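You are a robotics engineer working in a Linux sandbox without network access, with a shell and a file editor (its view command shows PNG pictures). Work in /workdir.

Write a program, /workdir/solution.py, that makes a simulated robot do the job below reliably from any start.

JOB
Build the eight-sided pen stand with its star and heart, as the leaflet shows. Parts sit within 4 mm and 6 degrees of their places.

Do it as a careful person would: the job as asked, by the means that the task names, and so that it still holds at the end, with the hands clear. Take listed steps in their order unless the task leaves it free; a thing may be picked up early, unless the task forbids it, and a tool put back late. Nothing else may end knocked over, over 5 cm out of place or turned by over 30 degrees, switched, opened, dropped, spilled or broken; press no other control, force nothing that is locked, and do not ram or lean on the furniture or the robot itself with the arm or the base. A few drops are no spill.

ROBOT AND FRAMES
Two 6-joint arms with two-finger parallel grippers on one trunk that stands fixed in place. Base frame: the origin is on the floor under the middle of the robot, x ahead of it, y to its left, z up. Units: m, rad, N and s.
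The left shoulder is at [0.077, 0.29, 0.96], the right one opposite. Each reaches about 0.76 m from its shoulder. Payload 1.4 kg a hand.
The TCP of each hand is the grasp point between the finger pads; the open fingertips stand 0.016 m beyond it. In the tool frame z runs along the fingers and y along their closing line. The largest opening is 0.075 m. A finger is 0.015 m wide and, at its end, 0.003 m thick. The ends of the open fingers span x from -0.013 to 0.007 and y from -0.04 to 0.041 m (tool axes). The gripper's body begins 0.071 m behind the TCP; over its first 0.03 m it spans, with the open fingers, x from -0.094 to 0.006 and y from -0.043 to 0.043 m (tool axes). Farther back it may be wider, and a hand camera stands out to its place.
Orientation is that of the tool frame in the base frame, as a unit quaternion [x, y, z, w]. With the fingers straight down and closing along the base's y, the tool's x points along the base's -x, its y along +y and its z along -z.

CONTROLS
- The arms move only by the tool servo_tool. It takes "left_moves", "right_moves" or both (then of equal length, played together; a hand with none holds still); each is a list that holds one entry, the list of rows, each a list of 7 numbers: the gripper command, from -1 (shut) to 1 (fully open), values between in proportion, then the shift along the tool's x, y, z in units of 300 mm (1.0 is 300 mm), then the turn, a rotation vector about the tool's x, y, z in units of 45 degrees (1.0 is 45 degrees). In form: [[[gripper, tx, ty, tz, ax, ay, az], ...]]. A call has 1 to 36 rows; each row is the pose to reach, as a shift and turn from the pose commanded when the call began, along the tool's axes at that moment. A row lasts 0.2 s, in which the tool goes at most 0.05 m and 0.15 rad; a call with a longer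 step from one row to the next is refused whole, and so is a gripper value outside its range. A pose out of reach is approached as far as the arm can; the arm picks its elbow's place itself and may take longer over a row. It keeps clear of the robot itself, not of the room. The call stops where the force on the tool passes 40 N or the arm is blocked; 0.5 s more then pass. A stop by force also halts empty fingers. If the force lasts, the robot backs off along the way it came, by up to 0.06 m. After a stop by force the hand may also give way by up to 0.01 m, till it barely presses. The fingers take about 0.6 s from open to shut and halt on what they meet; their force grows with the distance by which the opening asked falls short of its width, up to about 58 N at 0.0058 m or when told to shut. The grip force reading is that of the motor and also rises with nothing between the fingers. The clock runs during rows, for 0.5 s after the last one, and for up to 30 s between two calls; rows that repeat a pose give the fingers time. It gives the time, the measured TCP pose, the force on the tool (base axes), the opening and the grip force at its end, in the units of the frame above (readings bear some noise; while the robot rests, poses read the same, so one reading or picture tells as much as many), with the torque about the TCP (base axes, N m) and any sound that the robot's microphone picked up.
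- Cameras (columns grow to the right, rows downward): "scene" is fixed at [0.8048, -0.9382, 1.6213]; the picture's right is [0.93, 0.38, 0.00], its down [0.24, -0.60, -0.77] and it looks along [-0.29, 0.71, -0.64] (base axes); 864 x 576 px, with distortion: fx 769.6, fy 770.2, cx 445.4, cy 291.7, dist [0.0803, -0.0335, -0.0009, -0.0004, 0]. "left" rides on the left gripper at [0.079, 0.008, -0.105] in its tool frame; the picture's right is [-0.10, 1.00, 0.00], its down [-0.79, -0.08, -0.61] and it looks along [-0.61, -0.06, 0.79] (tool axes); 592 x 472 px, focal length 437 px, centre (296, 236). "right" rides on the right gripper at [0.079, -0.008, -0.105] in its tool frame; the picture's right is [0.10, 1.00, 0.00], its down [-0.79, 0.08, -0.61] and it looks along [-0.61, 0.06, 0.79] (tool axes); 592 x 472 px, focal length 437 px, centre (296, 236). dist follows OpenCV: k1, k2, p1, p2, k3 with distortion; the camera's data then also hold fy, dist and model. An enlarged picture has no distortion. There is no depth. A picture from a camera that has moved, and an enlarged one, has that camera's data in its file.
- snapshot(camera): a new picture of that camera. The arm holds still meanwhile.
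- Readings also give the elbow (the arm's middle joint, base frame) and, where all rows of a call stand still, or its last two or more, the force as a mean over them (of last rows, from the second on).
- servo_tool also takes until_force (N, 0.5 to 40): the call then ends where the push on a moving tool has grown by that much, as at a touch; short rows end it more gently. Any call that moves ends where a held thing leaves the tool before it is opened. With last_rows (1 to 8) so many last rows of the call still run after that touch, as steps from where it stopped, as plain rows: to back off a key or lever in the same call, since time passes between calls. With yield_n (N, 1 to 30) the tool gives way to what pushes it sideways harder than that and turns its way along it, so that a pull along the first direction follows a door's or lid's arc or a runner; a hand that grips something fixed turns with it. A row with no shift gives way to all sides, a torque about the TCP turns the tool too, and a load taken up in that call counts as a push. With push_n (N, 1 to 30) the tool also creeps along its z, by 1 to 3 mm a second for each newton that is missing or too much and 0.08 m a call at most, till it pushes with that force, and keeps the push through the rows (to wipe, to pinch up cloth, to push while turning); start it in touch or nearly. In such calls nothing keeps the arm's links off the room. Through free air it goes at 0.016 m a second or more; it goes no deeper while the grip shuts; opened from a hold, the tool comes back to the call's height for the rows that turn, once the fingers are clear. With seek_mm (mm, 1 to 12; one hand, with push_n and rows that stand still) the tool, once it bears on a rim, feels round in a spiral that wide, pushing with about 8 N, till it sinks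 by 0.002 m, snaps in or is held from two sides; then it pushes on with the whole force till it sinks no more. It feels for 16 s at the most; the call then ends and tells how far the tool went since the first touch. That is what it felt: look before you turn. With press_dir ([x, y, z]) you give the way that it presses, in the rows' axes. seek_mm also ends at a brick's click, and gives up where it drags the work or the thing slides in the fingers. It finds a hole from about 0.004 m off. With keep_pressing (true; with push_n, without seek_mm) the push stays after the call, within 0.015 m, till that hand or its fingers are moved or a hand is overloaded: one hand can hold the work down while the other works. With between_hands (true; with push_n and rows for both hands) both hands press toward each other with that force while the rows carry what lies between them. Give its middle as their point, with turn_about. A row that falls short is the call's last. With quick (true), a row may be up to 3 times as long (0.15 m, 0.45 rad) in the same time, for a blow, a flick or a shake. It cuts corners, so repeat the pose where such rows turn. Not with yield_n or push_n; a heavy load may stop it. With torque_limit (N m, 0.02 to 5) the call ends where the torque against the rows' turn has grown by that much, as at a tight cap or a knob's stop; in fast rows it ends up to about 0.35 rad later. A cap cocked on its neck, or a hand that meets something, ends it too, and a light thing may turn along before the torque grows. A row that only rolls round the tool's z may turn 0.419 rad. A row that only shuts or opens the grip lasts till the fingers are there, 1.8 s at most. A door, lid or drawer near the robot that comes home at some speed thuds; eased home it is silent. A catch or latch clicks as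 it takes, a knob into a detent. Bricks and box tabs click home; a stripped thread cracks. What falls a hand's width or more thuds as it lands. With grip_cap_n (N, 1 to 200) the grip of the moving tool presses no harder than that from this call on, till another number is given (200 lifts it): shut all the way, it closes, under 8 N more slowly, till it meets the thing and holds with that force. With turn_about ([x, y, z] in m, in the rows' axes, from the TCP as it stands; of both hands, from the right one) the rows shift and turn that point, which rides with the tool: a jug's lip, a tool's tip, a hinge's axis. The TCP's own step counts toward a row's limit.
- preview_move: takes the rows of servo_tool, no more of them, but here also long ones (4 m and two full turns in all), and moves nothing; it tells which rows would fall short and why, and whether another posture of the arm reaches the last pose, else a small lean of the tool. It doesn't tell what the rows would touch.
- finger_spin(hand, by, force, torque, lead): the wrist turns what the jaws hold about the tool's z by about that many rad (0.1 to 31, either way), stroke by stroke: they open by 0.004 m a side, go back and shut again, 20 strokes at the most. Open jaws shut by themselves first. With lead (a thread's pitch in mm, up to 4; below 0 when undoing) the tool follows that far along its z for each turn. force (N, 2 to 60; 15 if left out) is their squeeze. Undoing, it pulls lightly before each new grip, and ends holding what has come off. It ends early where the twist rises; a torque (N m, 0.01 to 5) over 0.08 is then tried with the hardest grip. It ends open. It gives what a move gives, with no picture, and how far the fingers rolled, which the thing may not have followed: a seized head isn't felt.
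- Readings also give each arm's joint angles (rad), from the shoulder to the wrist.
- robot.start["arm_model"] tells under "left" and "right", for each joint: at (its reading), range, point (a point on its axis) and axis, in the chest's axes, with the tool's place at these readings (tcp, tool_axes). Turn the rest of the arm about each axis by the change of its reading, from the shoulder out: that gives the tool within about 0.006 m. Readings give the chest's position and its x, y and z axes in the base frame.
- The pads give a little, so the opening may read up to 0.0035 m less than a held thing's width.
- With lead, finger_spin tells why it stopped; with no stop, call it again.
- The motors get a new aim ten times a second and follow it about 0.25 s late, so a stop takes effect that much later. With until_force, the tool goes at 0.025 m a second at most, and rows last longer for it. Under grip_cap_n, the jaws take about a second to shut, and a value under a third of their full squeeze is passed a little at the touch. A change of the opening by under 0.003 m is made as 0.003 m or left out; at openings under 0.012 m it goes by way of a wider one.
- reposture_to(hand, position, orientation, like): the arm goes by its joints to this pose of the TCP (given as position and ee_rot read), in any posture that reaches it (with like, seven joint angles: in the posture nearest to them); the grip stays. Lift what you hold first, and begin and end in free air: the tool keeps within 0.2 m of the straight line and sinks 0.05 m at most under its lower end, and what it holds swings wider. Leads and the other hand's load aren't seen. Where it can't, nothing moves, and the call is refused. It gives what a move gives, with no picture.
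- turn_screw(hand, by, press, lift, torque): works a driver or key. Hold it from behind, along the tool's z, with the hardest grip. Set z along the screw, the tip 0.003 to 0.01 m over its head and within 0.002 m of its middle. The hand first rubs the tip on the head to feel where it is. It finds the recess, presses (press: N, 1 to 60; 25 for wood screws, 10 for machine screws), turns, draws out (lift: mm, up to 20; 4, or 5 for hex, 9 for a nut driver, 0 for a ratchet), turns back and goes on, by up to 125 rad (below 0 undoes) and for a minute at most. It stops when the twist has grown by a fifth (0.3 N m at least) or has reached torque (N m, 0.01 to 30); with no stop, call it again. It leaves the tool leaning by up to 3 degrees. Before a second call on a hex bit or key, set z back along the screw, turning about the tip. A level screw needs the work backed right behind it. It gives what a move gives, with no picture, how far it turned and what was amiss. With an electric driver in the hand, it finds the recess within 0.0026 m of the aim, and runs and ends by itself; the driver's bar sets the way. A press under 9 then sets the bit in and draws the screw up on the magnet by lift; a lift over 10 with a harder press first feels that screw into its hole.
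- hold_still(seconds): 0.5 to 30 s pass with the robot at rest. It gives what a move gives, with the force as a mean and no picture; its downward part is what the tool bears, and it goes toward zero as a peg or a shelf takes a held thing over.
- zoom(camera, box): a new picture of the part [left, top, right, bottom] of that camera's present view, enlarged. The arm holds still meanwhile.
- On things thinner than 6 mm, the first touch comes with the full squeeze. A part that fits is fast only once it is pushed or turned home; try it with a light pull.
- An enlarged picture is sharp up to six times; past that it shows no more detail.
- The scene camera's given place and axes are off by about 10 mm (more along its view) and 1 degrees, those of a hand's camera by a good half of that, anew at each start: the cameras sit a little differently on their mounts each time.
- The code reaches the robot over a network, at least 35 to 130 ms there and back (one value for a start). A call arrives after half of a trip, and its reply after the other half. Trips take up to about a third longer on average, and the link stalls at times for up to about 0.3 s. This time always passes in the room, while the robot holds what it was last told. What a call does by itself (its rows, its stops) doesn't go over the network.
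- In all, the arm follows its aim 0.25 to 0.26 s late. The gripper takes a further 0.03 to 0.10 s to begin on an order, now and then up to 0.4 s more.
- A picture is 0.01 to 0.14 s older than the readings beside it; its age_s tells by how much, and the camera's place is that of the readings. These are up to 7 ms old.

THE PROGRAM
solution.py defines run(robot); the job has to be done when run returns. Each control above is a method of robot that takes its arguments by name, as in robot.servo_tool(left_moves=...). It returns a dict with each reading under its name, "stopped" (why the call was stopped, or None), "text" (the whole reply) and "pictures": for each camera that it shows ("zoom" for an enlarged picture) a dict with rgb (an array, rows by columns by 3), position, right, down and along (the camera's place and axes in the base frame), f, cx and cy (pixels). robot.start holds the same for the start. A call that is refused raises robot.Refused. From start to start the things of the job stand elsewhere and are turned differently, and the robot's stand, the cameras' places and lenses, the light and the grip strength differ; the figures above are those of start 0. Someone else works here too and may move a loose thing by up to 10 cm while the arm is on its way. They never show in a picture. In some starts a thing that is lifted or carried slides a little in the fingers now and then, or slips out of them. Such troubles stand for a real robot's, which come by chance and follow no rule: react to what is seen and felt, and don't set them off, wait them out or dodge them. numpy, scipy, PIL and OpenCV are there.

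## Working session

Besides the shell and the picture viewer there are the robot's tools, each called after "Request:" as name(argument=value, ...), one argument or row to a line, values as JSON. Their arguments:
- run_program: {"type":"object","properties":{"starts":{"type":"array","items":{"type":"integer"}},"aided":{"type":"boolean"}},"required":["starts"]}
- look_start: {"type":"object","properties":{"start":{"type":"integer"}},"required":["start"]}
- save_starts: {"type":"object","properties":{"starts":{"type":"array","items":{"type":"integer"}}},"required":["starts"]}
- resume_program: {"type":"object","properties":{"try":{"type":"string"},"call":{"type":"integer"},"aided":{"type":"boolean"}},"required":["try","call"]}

Start 0 reads:
clock: 0.0
left_position: [0.3053, 0.1334, 0.9722]
left_ee_rot: [0.004, 1.0, -0.009, 0.002]
left_ft_force: [0.4, 0.3, 0.5]
left_torque: [0.02, 0.0, 0.03]
left_width: 0.0749
left_grasp_force: 0.0
left_joint angles: [0.517, 0.225, 0.0, 1.604, 1.3, 1.559, 0.51]
left_elbow: [0.1291, 0.261, 1.2171]
right_position: [0.2969, -0.1545, 0.9722]
right_ee_rot: [0.0, 1.0, 0.008, 0.004]
right_ft_force: [0.6, 0.0, -0.3]
right_torque: [0.01, 0.01, 0.03]
right_width: 0.0749
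right_grasp_force: 0.0
right_joint angles: [0.473, 0.155, 0.0, 1.688, 1.285, 1.56, 0.473]
right_elbow: [0.114, -0.2721, 1.221]
chest position: [-0.0, -0.0, 0.9598]
chest axes: [[1.0, -0.0002, 0.0], [0.0002, 1.0, 0.0], [0.0, 0.0, 1.0]]
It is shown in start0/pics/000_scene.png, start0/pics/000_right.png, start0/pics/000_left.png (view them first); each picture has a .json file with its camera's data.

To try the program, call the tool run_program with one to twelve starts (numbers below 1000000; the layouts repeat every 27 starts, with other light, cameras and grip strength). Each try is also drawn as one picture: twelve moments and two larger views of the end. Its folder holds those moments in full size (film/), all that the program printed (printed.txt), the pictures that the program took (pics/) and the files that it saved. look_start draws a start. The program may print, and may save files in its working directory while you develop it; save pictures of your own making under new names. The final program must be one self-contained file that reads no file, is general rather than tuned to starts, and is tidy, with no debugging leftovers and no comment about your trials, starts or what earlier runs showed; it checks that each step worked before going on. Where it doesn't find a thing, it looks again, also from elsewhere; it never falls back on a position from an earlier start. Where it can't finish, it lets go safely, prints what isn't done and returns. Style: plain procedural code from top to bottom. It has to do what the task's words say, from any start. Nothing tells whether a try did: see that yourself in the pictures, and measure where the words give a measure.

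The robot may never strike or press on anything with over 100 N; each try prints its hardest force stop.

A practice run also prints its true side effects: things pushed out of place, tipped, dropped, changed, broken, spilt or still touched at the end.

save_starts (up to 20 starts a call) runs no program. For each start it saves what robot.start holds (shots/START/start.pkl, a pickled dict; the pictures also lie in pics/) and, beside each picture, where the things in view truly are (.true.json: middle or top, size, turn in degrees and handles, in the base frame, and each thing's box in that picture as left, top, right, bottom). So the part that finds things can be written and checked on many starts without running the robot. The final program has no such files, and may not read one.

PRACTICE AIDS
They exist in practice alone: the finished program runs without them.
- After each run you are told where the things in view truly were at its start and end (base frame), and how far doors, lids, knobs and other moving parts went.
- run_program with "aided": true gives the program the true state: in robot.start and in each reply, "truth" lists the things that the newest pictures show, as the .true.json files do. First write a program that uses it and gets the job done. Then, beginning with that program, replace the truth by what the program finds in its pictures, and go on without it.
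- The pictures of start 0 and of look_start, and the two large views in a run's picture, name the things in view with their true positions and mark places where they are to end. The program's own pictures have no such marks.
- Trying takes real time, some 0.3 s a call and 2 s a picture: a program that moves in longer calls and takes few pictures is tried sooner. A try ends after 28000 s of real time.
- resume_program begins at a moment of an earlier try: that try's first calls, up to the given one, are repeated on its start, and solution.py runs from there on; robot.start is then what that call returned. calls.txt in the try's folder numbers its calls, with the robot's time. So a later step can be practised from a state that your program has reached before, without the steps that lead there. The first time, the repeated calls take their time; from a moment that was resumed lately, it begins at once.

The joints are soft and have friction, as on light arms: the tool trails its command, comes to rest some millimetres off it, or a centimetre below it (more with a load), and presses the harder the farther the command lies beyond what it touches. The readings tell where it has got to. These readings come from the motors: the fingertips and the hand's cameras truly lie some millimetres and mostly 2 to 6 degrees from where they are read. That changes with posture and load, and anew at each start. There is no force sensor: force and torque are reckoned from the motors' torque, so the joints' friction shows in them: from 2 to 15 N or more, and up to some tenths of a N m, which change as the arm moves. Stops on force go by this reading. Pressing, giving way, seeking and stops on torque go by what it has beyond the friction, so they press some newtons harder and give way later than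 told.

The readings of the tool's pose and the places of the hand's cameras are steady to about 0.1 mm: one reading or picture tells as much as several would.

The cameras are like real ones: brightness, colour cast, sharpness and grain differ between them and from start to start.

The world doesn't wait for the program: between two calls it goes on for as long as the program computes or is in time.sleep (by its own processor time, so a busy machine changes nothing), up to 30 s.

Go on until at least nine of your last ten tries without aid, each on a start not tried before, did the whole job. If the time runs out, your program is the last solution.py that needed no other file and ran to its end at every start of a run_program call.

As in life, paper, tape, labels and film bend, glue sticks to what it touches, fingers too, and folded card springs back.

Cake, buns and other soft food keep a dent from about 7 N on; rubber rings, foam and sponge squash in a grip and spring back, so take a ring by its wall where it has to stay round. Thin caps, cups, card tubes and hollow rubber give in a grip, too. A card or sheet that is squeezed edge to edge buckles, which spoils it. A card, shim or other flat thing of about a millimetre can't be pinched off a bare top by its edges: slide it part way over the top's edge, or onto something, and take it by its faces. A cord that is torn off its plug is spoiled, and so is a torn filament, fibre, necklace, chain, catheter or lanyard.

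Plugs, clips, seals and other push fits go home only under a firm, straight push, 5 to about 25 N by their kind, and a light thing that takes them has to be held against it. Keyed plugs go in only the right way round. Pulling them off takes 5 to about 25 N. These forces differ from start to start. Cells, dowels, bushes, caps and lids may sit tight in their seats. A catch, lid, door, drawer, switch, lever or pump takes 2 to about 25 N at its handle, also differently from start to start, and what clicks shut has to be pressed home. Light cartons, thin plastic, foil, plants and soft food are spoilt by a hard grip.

```bash
cd /workdir; ls -laR . | head -50; cat start0/pics/*.json; nproc; free -g; python3 -c "import cv2, scipy, numpy; print(cv2.__version__, scipy.__version__, numpy.__version__)"
```

```text
.:
total 16
drwxr-xr-x  4 agent agent 4096 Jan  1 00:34 .
drwxr-xr-x 22 root  root  4096 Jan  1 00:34 ..
drwxr-xr-x  2 agent agent 4096 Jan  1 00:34 pics
drwxr-xr-x  3 agent agent 4096 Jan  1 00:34 start0

./pics:
total 8
drwxr-xr-x 2 agent agent 4096 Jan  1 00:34 .
drwxr-xr-x 4 agent agent 4096 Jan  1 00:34 ..

./start0:
total 12
drwxr-xr-x 3 agent agent 4096 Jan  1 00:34 .
drwxr-xr-x 4 agent agent 4096 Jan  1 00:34 ..
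drwxr-xr-x 2 agent agent 4096 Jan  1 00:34 pics

./start0/pics:
total 1408
drwxr-xr-x 2 agent agent   4096 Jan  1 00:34 .
drwxr-xr-x 3 agent agent   4096 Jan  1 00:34 ..
-rw-r--r-- 1 agent agent    199 Jan  1  1970 000_left.json
-rw-r--r-- 1 agent agent 393183 Jan  1  1970 000_left.png
-rw-r--r-- 1 agent agent    196 Jan  1  1970 000_right.json
-rw-r--r-- 1 agent agent 410867 Jan  1  1970 000_right.png
-rw-r--r-- 1 agent agent    277 Jan  1  1970 000_scene.json
-rw-r--r-- 1 agent agent 611540 Jan  1  1970 000_scene.png
{"position": [0.2259, 0.1439, 1.0756], "right": [0.1037, 0.9945, -0.0162], "down": [0.7849, -0.0718, 0.6154], "along": [0.6109, -0.0766, -0.788], "f": 437.1, "cx": 296.0, "cy": 236.0, "age_s": 0.037}{"position": [0.2161, -0.1627, 1.0772], "right": [-0.098, 0.9951, 0.0148], "down": [0.7833, 0.068, 0.618], "along": [0.6139, 0.0722, -0.7861], "f": 437.1, "cx": 296.0, "cy": 236.0, "age_s": 0.036}{"position": [0.8048, -0.9382, 1.6213], "right": [0.9259, 0.3777, 0.0], "down": [0.2429, -0.5956, -0.7657], "along": [-0.2892, 0.709, -0.6432], "f": 769.6, "cx": 445.4, "cy": 291.7, "fy": 770.2, "dist": [0.0803, -0.0335, -0.0009, -0.0004, 0], "model": "radial", "age_s": 0.117}2
               total        used        free      shared  buff/cache   available
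Mem:               3           0           3           0           0           3
Swap:              0           0           0
4.12.0 1.16.1 2.3.5
```

View /workdir/start0/pics/000_scene.png

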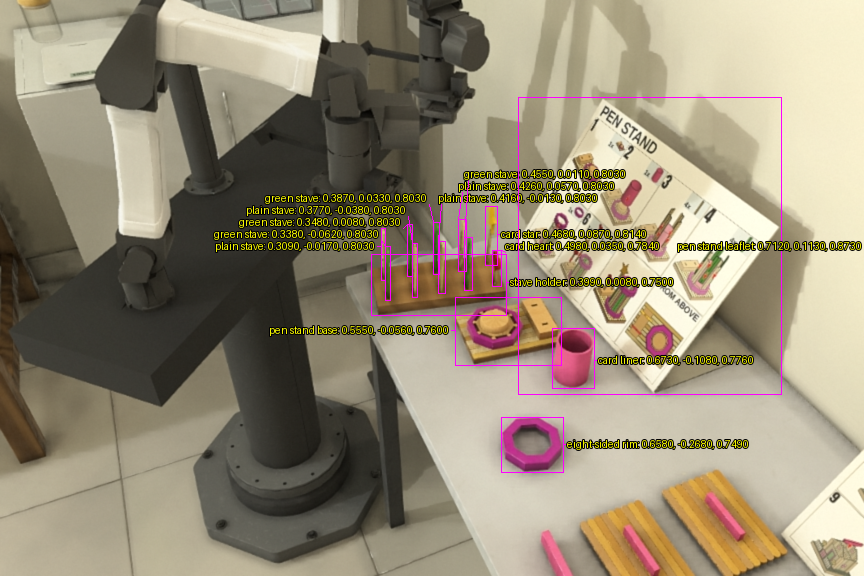

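View /workdir/start0/pics/000_right.png

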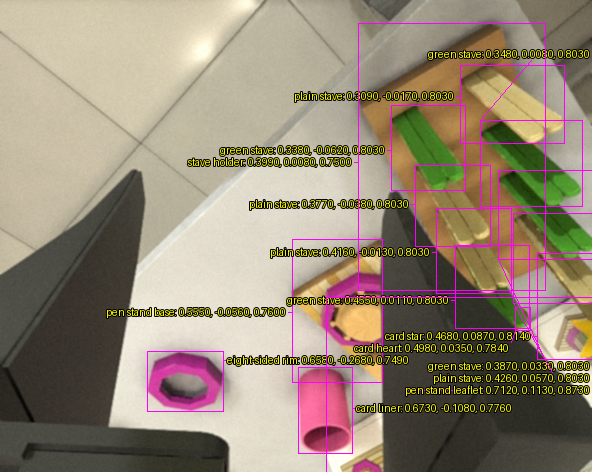

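View /workdir/start0/pics/000_left.png

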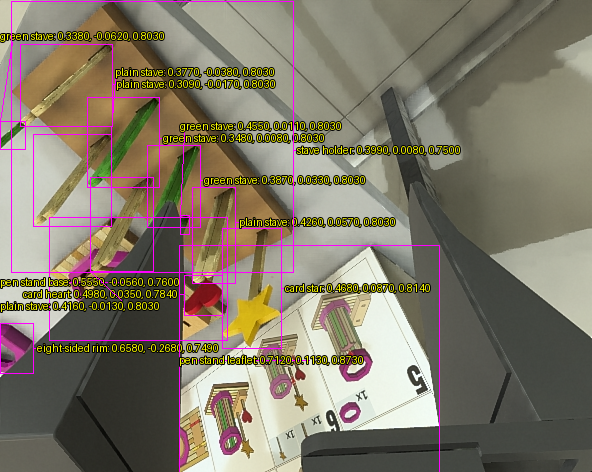

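Request:
save_starts(
  starts=[0,1,2,3,4,5,6,7,8,9,10,11,12,13,14,15,16,17,18,19],
)

```text
shots/0: start.pkl, pics/000_scene.true.json, pics/000_right.true.json, pics/000_left.true.json
shots/1: start.pkl, pics/000_scene.true.json, pics/000_right.true.json, pics/000_left.true.json
shots/2: start.pkl, pics/000_scene.true.json, pics/000_right.true.json, pics/000_left.true.json
shots/3: start.pkl, pics/000_scene.true.json, pics/000_right.true.json, pics/000_left.true.json
shots/4: start.pkl, pics/000_scene.true.json, pics/000_right.true.json, pics/000_left.true.json
shots/5: start.pkl, pics/000_scene.true.json, pics/000_right.true.json, pics/000_left.true.json
shots/6: start.pkl, pics/000_scene.true.json, pics/000_right.true.json, pics/000_left.true.json
shots/7: start.pkl, pics/000_scene.true.json, pics/000_right.true.json, pics/000_left.true.json
shots/8: start.pkl, pics/000_scene.true.json, pics/000_right.true.json, pics/000_left.true.json
shots/9: start.pkl, pics/000_scene.true.json, pics/000_right.true.json, pics/000_left.true.json
shots/10: start.pkl, pics/000_scene.true.json, pics/000_right.true.json, pics/000_left.true.json
shots/11: start.pkl, pics/000_scene.true.json, pics/000_right.true.json, pics/000_left.true.json
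shots/12: start.pkl, pics/000_scene.true.json, pics/000_right.true.json, pics/000_left.true.json
shots/13: start.pkl, pics/000_scene.true.json, pics/000_right.true.json, pics/000_left.true.json
shots/14: start.pkl, pics/000_scene.true.json, pics/000_right.true.json, pics/000_left.true.json
shots/15: start.pkl, pics/000_scene.true.json, pics/000_right.true.json, pics/000_left.true.json
shots/16: start.pkl, pics/000_scene.true.json, pics/000_right.true.json, pics/000_left.true.json
shots/17: start.pkl, pics/000_scene.true.json, pics/000_right.true.json, pics/000_left.true.json
shots/18: start.pkl, pics/000_scene.true.json, pics/000_right.true.json, pics/000_left.true.json
shots/19: start.pkl, pics/000_scene.true.json, pics/000_right.true.json, pics/000_left.true.json
```

```bash
cd /workdir; ls shots shots/0 shots/0/pics; cat shots/0/pics/*scene*.true.json; python3 -c "
import pickle
d=pickle.load(open('shots/0/start.pkl','rb'))
for k,v in d.items():
    if k=='pictures':
        for c,p in v.items(): print(c,{a:(b if a!='rgb' else b.shape) for a,b in p.items()})
    else: print(k,':',v)
"
```

```text
shots:
0
1
10
11
12
13
14
15
16
17
18
19
2
3
4
5
6
7
8
9

shots/0:
pics
start.pkl

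shots/0/pics:
000_left.json
000_left.png
000_left.true.json
000_right.json
000_right.png
000_right.true.json
000_scene.json
000_scene.png
000_scene.true.json
{"time_s": 0.0, "things": [{"name": "pen stand base", "centre": [0.555, -0.056, 0.76], "size": [0.156, 0.104, 0.041], "yaw": -142.0, "tilt": 0, "foot_top_z": [0.74, 0.781], "box": [455, 297, 561, 365]}, {"name": "card liner", "centre": [0.673, -0.108, 0.776], "size": [0.056, 0.056, 0.072], "yaw": -8.0, "tilt": 0, "foot_top_z": [0.74, 0.812], "box": [552, 328, 594, 388]}, {"name": "eight-sided rim", "centre": [0.658, -0.268, 0.749], "size": [0.08, 0.08, 0.018], "yaw": 27.0, "tilt": 0, "foot_top_z": [0.74, 0.758], "box": [501, 417, 563, 472]}, {"name": "card star", "centre": [0.468, 0.087, 0.814], "size": [0.051, 0.005, 0.137], "yaw": -58.0, "tilt": 3, "foot_top_z": [0.746, 0.883], "box": [485, 206, 497, 265]}, {"name": "card heart", "centre": [0.498, 0.035, 0.784], "size": [0.039, 0.005, 0.077], "yaw": -58.0, "tilt": 3, "foot_top_z": [0.746, 0.823], "box": [492, 250, 501, 286]}, {"name": "plain stave", "centre": [0.309, -0.017, 0.803], "size": [0.02, 0.004, 0.114], "yaw": -58.0, "tilt": 3, "foot_top_z": [0.746, 0.86], "box": [381, 228, 385, 280]}, {"name": "green stave", "centre": [0.348, 0.008, 0.803], "size": [0.02, 0.004, 0.114], "yaw": -58.0, "tilt": 3, "foot_top_z": [0.746, 0.86], "box": [407, 224, 412, 276]}, {"name": "plain stave", "centre": [0.377, -0.038, 0.803], "size": [0.02, 0.004, 0.114], "yaw": -58.0, "tilt": 3, "foot_top_z": [0.746, 0.86], "box": [412, 243, 417, 297]}, {"name": "green stave", "centre": [0.338, -0.062, 0.803], "size": [0.02, 0.004, 0.114], "yaw": -58.0, "tilt": 3, "foot_top_z": [0.746, 0.86], "box": [385, 246, 390, 300]}, {"name": "plain stave", "centre": [0.416, -0.013, 0.803], "size":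 [0.02, 0.004, 0.114], "yaw": -58.0, "tilt": 3, "foot_top_z": [0.746, 0.86], "box": [438, 241, 445, 293]}, {"name": "green stave", "centre": [0.387, 0.033, 0.803], "size": [0.02, 0.004, 0.114], "yaw": -58.0, "tilt": 3, "foot_top_z": [0.746, 0.86], "box": [433, 222, 439, 274]}, {"name": "plain stave", "centre": [0.426, 0.057, 0.803], "size": [0.02, 0.004, 0.114], "yaw": -58.0, "tilt": 3, "foot_top_z": [0.746, 0.86], "box": [458, 219, 466, 271]}, {"name": "green stave", "centre": [0.455, 0.011, 0.803], "size": [0.02, 0.004, 0.114], "yaw": -58.0, "tilt": 3, "foot_top_z": [0.746, 0.86], "box": [464, 237, 472, 290]}, {"name": "stave holder", "centre": [0.399, 0.008, 0.75], "size": [0.104, 0.224, 0.02], "yaw": -58.0, "tilt": 0, "foot_top_z": [0.74, 0.76], "box": [371, 254, 506, 315]}, {"name": "pen stand leaflet", "centre": [0.712, 0.113, 0.873], "size": [0.42, 0.193, 0.265], "yaw": -43.0, "tilt": 0, "foot_top_z": [0.74, 1.005], "box": [518, 97, 781, 394]}]}stopped : None
text : clock: 0.0
left_position: [0.3053, 0.1334, 0.9722]
left_ee_rot: [0.004, 1.0, -0.009, 0.002]
left_ft_force: [0.4, 0.3, 0.5]
left_torque: [0.02, 0.0, 0.03]
left_width: 0.0749
left_grasp_force: 0.0
left_joint angles: [0.517, 0.225, 0.0, 1.604, 1.3, 1.559, 0.51]
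left_elbow: [0.1291, 0.261, 1.2171]
right_position: [0.2969, -0.1545, 0.9722]
right_ee_rot: [0.0, 1.0, 0.008, 0.004]
right_ft_force: [0.6, 0.0, -0.3]
right_torque: [0.01, 0.01, 0.03]
right_width: 0.0749
right_grasp_force: 0.0
right_joint angles: [0.473, 0.155, 0.0, 1.688, 1.285, 1.56, 0.473]
right_elbow: [0.114, -0.2721, 1.221]
chest position: [-0.0, -0.0, 0.9598]
chest axes: [[1.0, -0.0002, 0.0], [0.0002, 1.0, 0.0], [0.0, 0.0, 1.0]]
clock : 0.0
left_position : [0.3053, 0.1334, 0.9722]
left_ee_rot : [0.004, 1.0, -0.009, 0.002]
left_ft_force : [0.4, 0.3, 0.5]
left_torque : [0.02, 0.0, 0.03]
left_width : 0.0749
left_grasp_force : 0.0
left_joint angles : [0.517, 0.225, 0.0, 1.604, 1.3, 1.559, 0.51]
left_elbow : [0.1291, 0.261, 1.2171]
right_position : [0.2969, -0.1545, 0.9722]
right_ee_rot : [0.0, 1.0, 0.008, 0.004]
right_ft_force : [0.6, 0.0, -0.3]
right_torque : [0.01, 0.01, 0.03]
right_width : 0.0749
right_grasp_force : 0.0
right_joint angles : [0.473, 0.155, 0.0, 1.688, 1.285, 1.56, 0.473]
right_elbow : [0.114, -0.2721, 1.221]
chest position : [-0.0, -0.0, 0.9598]
chest axes : [[1.0, -0.0002, 0.0], [0.0002, 1.0, 0.0], [0.0, 0.0, 1.0]]
scene {'position': array([ 0.8048, -0.9382,  1.6213]), 'right': array([0.9259, 0.3777, 0.    ]), 'down': array([ 0.2429, -0.5956, -0.7657]), 'along': array([-0.2892,  0.709 , -0.6432]), 'f': 769.6, 'cx': 445.4, 'cy': 291.7, 'fy': 770.2, 'dist': array([ 0.0803, -0.0335, -0.0009, -0.0004,  0.    ]), 'model': 'radial', 'age_s': 0.117, 'rgb': (576, 864, 3)}
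right {'position': array([ 0.2161, -0.1627,  1.0772]), 'right': array([-0.098 ,  0.9951,  0.0148]), 'down': array([0.7833, 0.068 , 0.618 ]), 'along': array([ 0.6139,  0.0722, -0.7861]), 'f': 437.1, 'cx': 296.0, 'cy': 236.0, 'age_s': 0.036, 'rgb': (472, 592, 3)}
left {'position': array([0.2259, 0.1439, 1.0756]), 'right': array([ 0.1037,  0.9945, -0.0162]), 'down': array([ 0.7849, -0.0718,  0.6154]), 'along': array([ 0.6109, -0.0766, -0.788 ]), 'f': 437.1, 'cx': 296.0, 'cy': 236.0, 'age_s': 0.037, 'rgb': (472, 592, 3)}
arm_model : {'left': {'at': [0.51627, 0.22532, 0.0, 1.60431, 1.30044, 1.55823, 0.51033], 'range': [[-2.58309, 3.01942], [-1.53589, 2.05949], [0.0, 0.0], [0.03491, 3.05433], [-1.53589, 1.53589], [0.03491, 3.10669], [-2.05949, 2.05949]], 'point': [[0.06, 0.3, -0.0409], [0.0774, 0.2901, 0.0], [0.0774, 0.2901, 0.0], [0.1287, 0.261, 0.2573], [0.348, 0.1365, 0.2527], [0.3831, 0.1166, 0.1791], [0.3489, 0.1355, 0.1434]], 'axis': [[0.0, 0.0, -1.0], [0.4937, 0.8696, 0.0], [0.0, 0.0, 0.0], [0.4937, 0.8696, 0.0], [0.4937, 0.8696, 0.0], [0.8696, -0.4937, 0.0116], [-0.0039, 0.0166, 0.9999]], 'slides': [False, False, False, False, False, False, False], 'tcp': [0.3054, 0.1336, 0.0122], 'tool_axes': [[-1.0, 0.0061, -0.004], [0.0062, 0.9998, -0.0166], [0.0039, -0.0166, -0.9999]]}, 'right': {'at': [0.47333, 0.15586, 0.0, 1.68704, 1.28543, 1.56015, 0.47281], 'range': [[-2.58309, 3.01942], [-1.53589, 2.05949], [0.0, 0.0], [0.03491, 3.05433], [-1.53589, 1.53589], [0.03491, 3.10669], [-2.05949, 2.05949]], 'point': [[0.06, -0.3, -0.0409], [0.0778, -0.2909, 0.0], [0.0778, -0.2909, 0.0], [0.1143, -0.2722, 0.2608], [0.3387, -0.1573, 0.2527], [0.3747, -0.1388, 0.1793], [0.3398, -0.1563, 0.1435]], 'axis': [[0.0, 0.0, 1.0], [-0.4558, 0.8901, 0.0], [0.0, 0.0, 0.0], [-0.4558, 0.8901, 0.0],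 [-0.4558, 0.8901, 0.0], [-0.89, -0.4558, -0.0133], [0.007, 0.0156, -0.9999]], 'slides': [False, False, False, False, False, False, False], 'tcp': [0.2967, -0.1543, 0.0122], 'tool_axes': [[-1.0, -0.0004, -0.007], [-0.0005, 0.9999, 0.0156], [0.007, 0.0156, -0.9999]]}}
```

```bash
cd /workdir; mkdir -p tmp; cat > solution.py <<'E'
import numpy as np
def run(robot):
    print([a for a in dir(robot) if not a.startswith('__')])
    r=robot.zoom(camera="scene", box=[510,90,790,400])
    print(r['text']); print({k:(v if k!='rgb' else v.shape) for k,v in r['pictures']['zoom'].items()})
    for b in ([540,130,680,270],[620,180,760,320],[520,190,660,330],[590,260,730,400],[445,280,589,376],[365,195,530,320],[490,405,580,480]):
        r=robot.zoom(camera="scene", box=b)
        print({k:(v if k!='rgb' else v.shape) for k,v in r['pictures']['zoom'].items()})
    print(r['text'])
E
python3 - <<'E'
from PIL import Image
W=Image.new('RGB',(4*432,5*288))
for i in range(20):
    W.paste(Image.open(f'/workdir/shots/{i}/pics/000_scene.png').resize((432,288)),((i%4)*432,(i//4)*288))
W.save('/workdir/tmp/m.png')
E
```

```text
(no output)
```

Request:
run_program(
  starts=[0],
  aided=true,
)

```text
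start 0: the program ran to its end; ended at 1 s after 8 calls; force stops 0; side effects: none; picture: runs/002_start0/film.png
truly, at the start (base frame, m): pen stand base middle [0.555, -0.056, 0.76], turned -142.0 degrees; card liner middle [0.673, -0.108, 0.776], turned -8.0 degrees; eight-sided rim middle [0.658, -0.268, 0.749], turned 27.0 degrees; card star middle [0.468, 0.087, 0.814], turned -58.0 degrees; card heart middle [0.498, 0.035, 0.784], turned -58.0 degrees; plain stave middle [0.309, -0.017, 0.803], turned -58.0 degrees; green stave middle [0.348, 0.008, 0.803], turned -58.0 degrees; plain stave middle [0.377, -0.038, 0.803], turned -58.0 degrees; green stave middle [0.338, -0.062, 0.803], turned -58.0 degrees; plain stave middle [0.416, -0.013, 0.803], turned -58.0 degrees; green stave middle [0.387, 0.033, 0.803], turned -58.0 degrees; plain stave middle [0.426, 0.057, 0.803], turned -58.0 degrees; green stave middle [0.455, 0.011, 0.803], turned -58.0 degrees; stave holder middle [0.399, 0.008, 0.75], turned -58.0 degrees; pen stand leaflet middle [0.712, 0.113, 0.873], turned -43.0 degrees
truly, at the end (base frame, m): pen stand base middle [0.555, -0.056, 0.76], turned -142.0 degrees; card liner middle [0.673, -0.108, 0.776], turned -8.0 degrees; eight-sided rim middle [0.658, -0.268, 0.749], turned 27.0 degrees; card star middle [0.468, 0.087, 0.814], turned -58.0 degrees; card heart middle [0.498, 0.035, 0.784], turned -58.0 degrees; plain stave middle [0.309, -0.017, 0.803], turned -58.0 degrees; green stave middle [0.348, 0.008, 0.803], turned -58.0 degrees; plain stave middle [0.377, -0.038, 0.803], turned -58.0 degrees; green stave middle [0.338, -0.062, 0.803], turned -58.0 degrees; plain stave middle [0.416, -0.013, 0.803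], turned -58.0 degrees; green stave middle [0.387, 0.033, 0.803], turned -58.0 degrees; plain stave middle [0.426, 0.057, 0.803], turned -58.0 degrees; green stave middle [0.455, 0.011, 0.803], turned -58.0 degrees; stave holder middle [0.399, 0.008, 0.75], turned -58.0 degrees; pen stand leaflet middle [0.712, 0.113, 0.873], turned -43.0 degrees
['Refused', '_answer', '_n', 'start']
1.87 times; it has an f, cx and cy of its own
{'position': array([ 0.8048, -0.9382,  1.6213]), 'right': array([0.9259, 0.3777, 0.    ]), 'down': array([ 0.2429, -0.5956, -0.7657]), 'along': array([-0.2892,  0.709 , -0.6432]), 'f': 1438.2, 'cx': 54.4, 'cy': 374.1, 'age_s': 0.121, 'rgb': (576, 864, 3)}
{'position': array([ 0.8048, -0.9382,  1.6213]), 'right': array([0.9259, 0.3777, 0.    ]), 'down': array([ 0.2429, -0.5956, -0.7657]), 'along': array([-0.2892,  0.709 , -0.6432]), 'f': 3183.0, 'cx': -244.7, 'cy': 664.6, 'age_s': 0.114, 'rgb': (576, 864, 3)}
{'position': array([ 0.8048, -0.9382,  1.6213]), 'right': array([0.9259, 0.3777, 0.    ]), 'down': array([ 0.2429, -0.5956, -0.7657]), 'along': array([-0.2892,  0.709 , -0.6432]), 'f': 3184.9, 'cx': -570.7, 'cy': 459.0, 'age_s': 0.118, 'rgb': (576, 864, 3)}
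{'position': array([ 0.8048, -0.9382,  1.6213]), 'right': array([0.9259, 0.3777, 0.    ]), 'down': array([ 0.2429, -0.5956, -0.7657]), 'along': array([-0.2892,  0.709 , -0.6432]), 'f': 3173.8, 'cx': -161.6, 'cy': 418.1, 'age_s': 0.065, 'rgb': (576, 864, 3)}
{'position': array([ 0.8048, -0.9382,  1.6213]), 'right': array([0.9259, 0.3777, 0.    ]), 'down': array([ 0.2429, -0.5956, -0.7657]), 'along': array([-0.2892,  0.709 , -0.6432]), 'f': 3179.4, 'cx': -447.8, 'cy': 130.3, 'age_s': 0.068, 'rgb': (576, 864, 3)}
{'position': array([ 0.8048, -0.9382,  1.6213]), 'right': array([0.9259, 0.3777, 0.    ]), 'down': array([ 0.2429, -0.5956, -0.7657]), 'along': array([-0.2892,  0.709 , -0.6432]), 'f': 4626.7, 'cx': 2.5, 'cy': 70.0, 'age_s': 0.062, 'rgb': (576, 864, 3)}
{'position': array([ 0.8048, -0.9382,  1.6213]), 'right': array([0.9259, 0.3777, 0.    ]), 'down': array([ 0.2429, -0.5956, -0.7657]), 'along': array([-0.2892,  0.709 , -0.6432]), 'f': 3554.9, 'cx': 422.0, 'cy': 445.4, 'age_s': 0.065, 'rgb': (576, 864, 3)}
{'position': array([ 0.8048, -0.9382,  1.6213]), 'right': array([0.9259, 0.3777, 0.    ]), 'down': array([ 0.2429, -0.5956, -0.7657]), 'along': array([-0.2892,  0.709 , -0.6432]), 'f': 5947.9, 'cx': -257.9, 'cy': -871.9, 'age_s': 0.059, 'rgb': (576, 864, 3)}
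7.73 times; it has an f, cx and cy of its own
```

View /workdir/tmp/m.png

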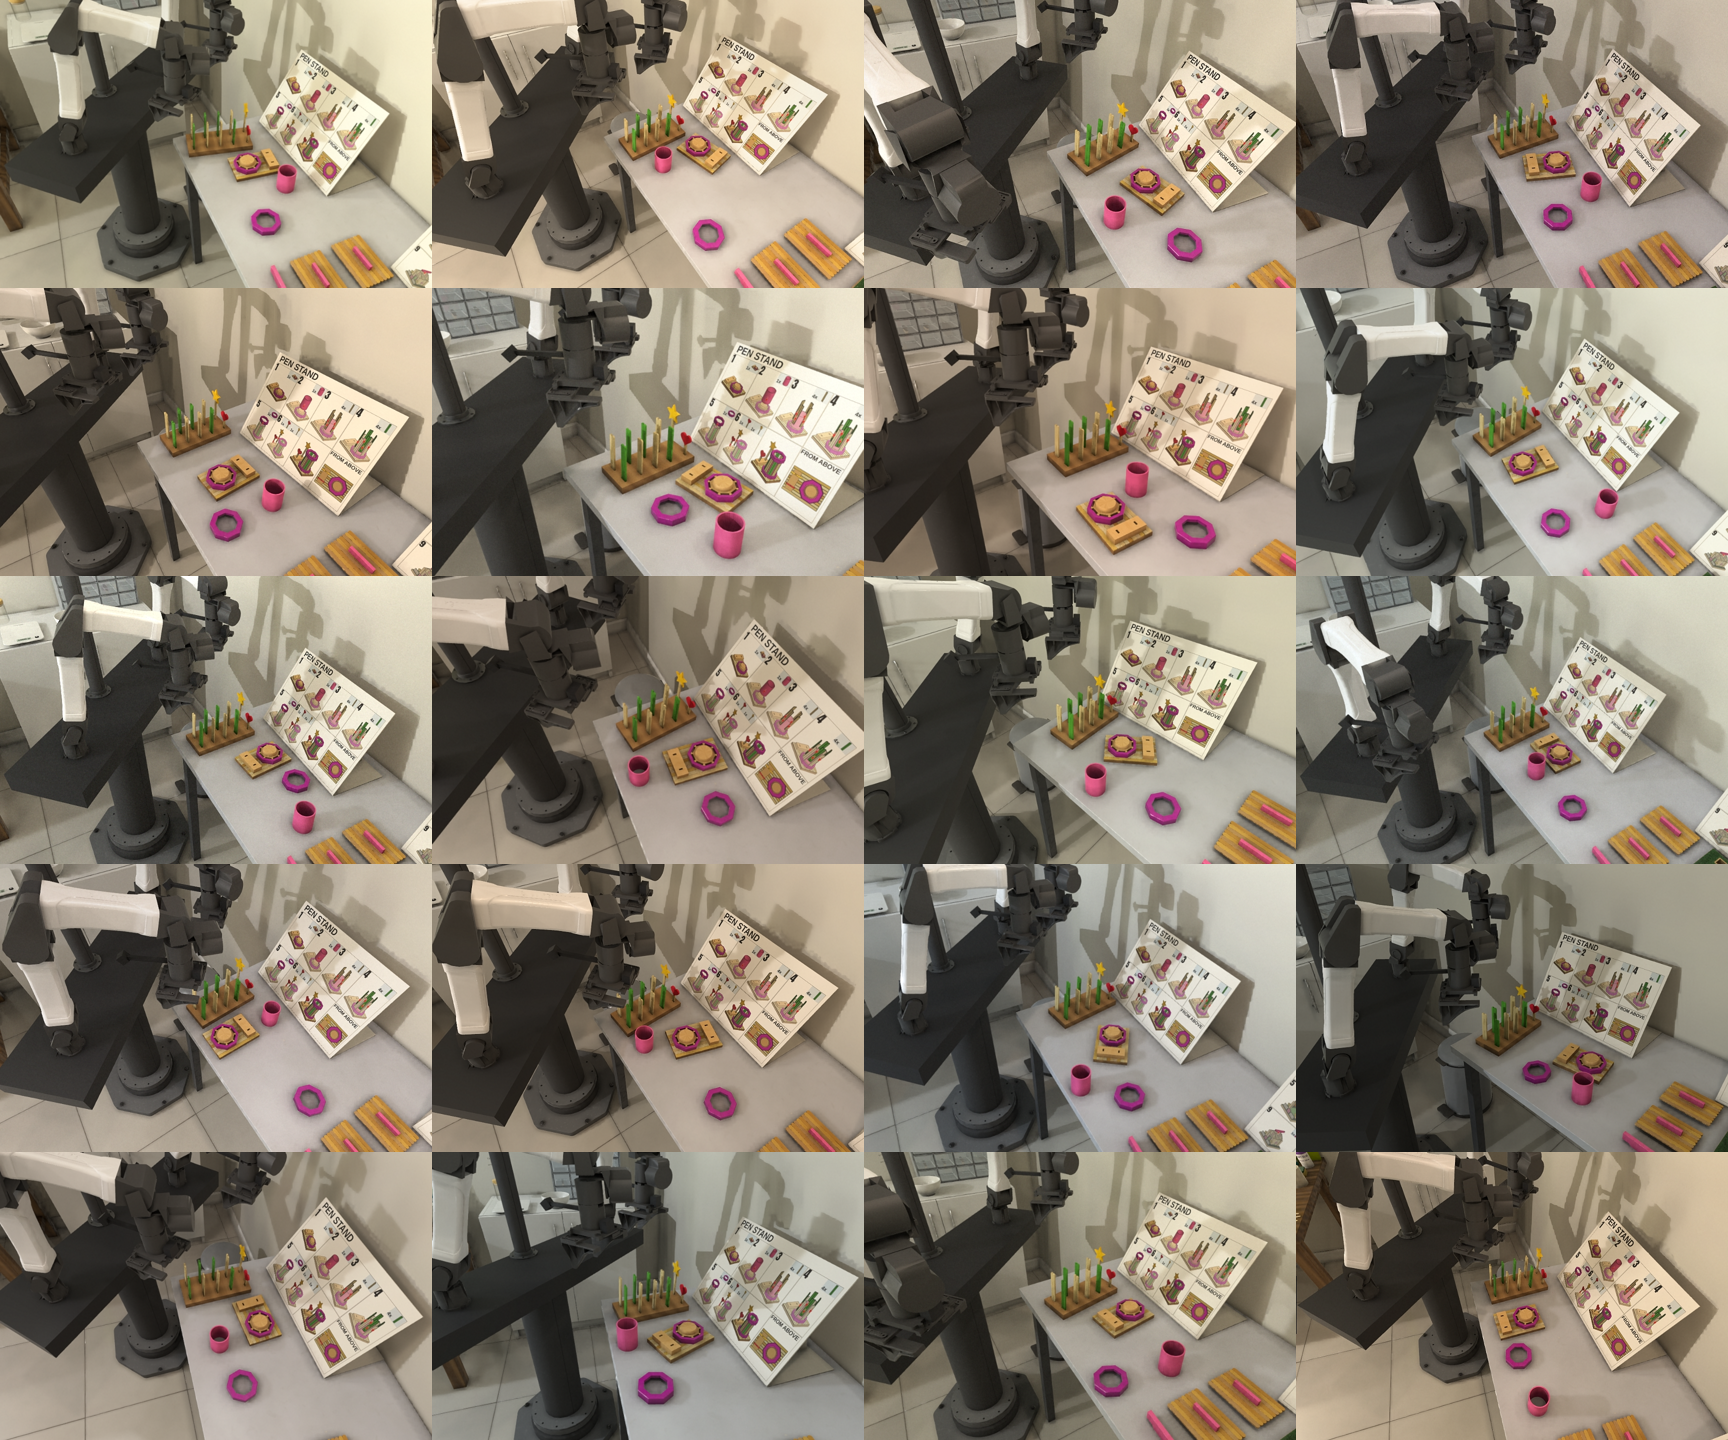

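```bash
cd /workdir; ls -R runs/002_start0; cat runs/002_start0/calls.txt
```

```text
runs/002_start0:
calls.txt
film
film.png
pics
printed.txt
solution.py

runs/002_start0/film:
00_0s.png
01_0s.png
02_0s.png
03_0s.png
04_0s.png
05_0s.png
06_1s.png
07_1s.png
08_1s.png
09_1s.png
10_1s.png
11_1s.png

runs/002_start0/pics:
000_left.json
000_left.png
000_right.json
000_right.png
000_scene.json
000_scene.png
001_zoom.json
001_zoom.png
002_zoom.json
002_zoom.png
003_zoom.json
003_zoom.png
004_zoom.json
004_zoom.png
005_zoom.json
005_zoom.png
006_zoom.json
006_zoom.png
007_zoom.json
007_zoom.png
008_zoom.json
008_zoom.png
1 0.1 s zoom
2 0.1 s zoom
3 0.2 s zoom
4 0.3 s zoom
5 0.3 s zoom
6 0.4 s zoom
7 0.5 s zoom
8 0.5 s zoom
```

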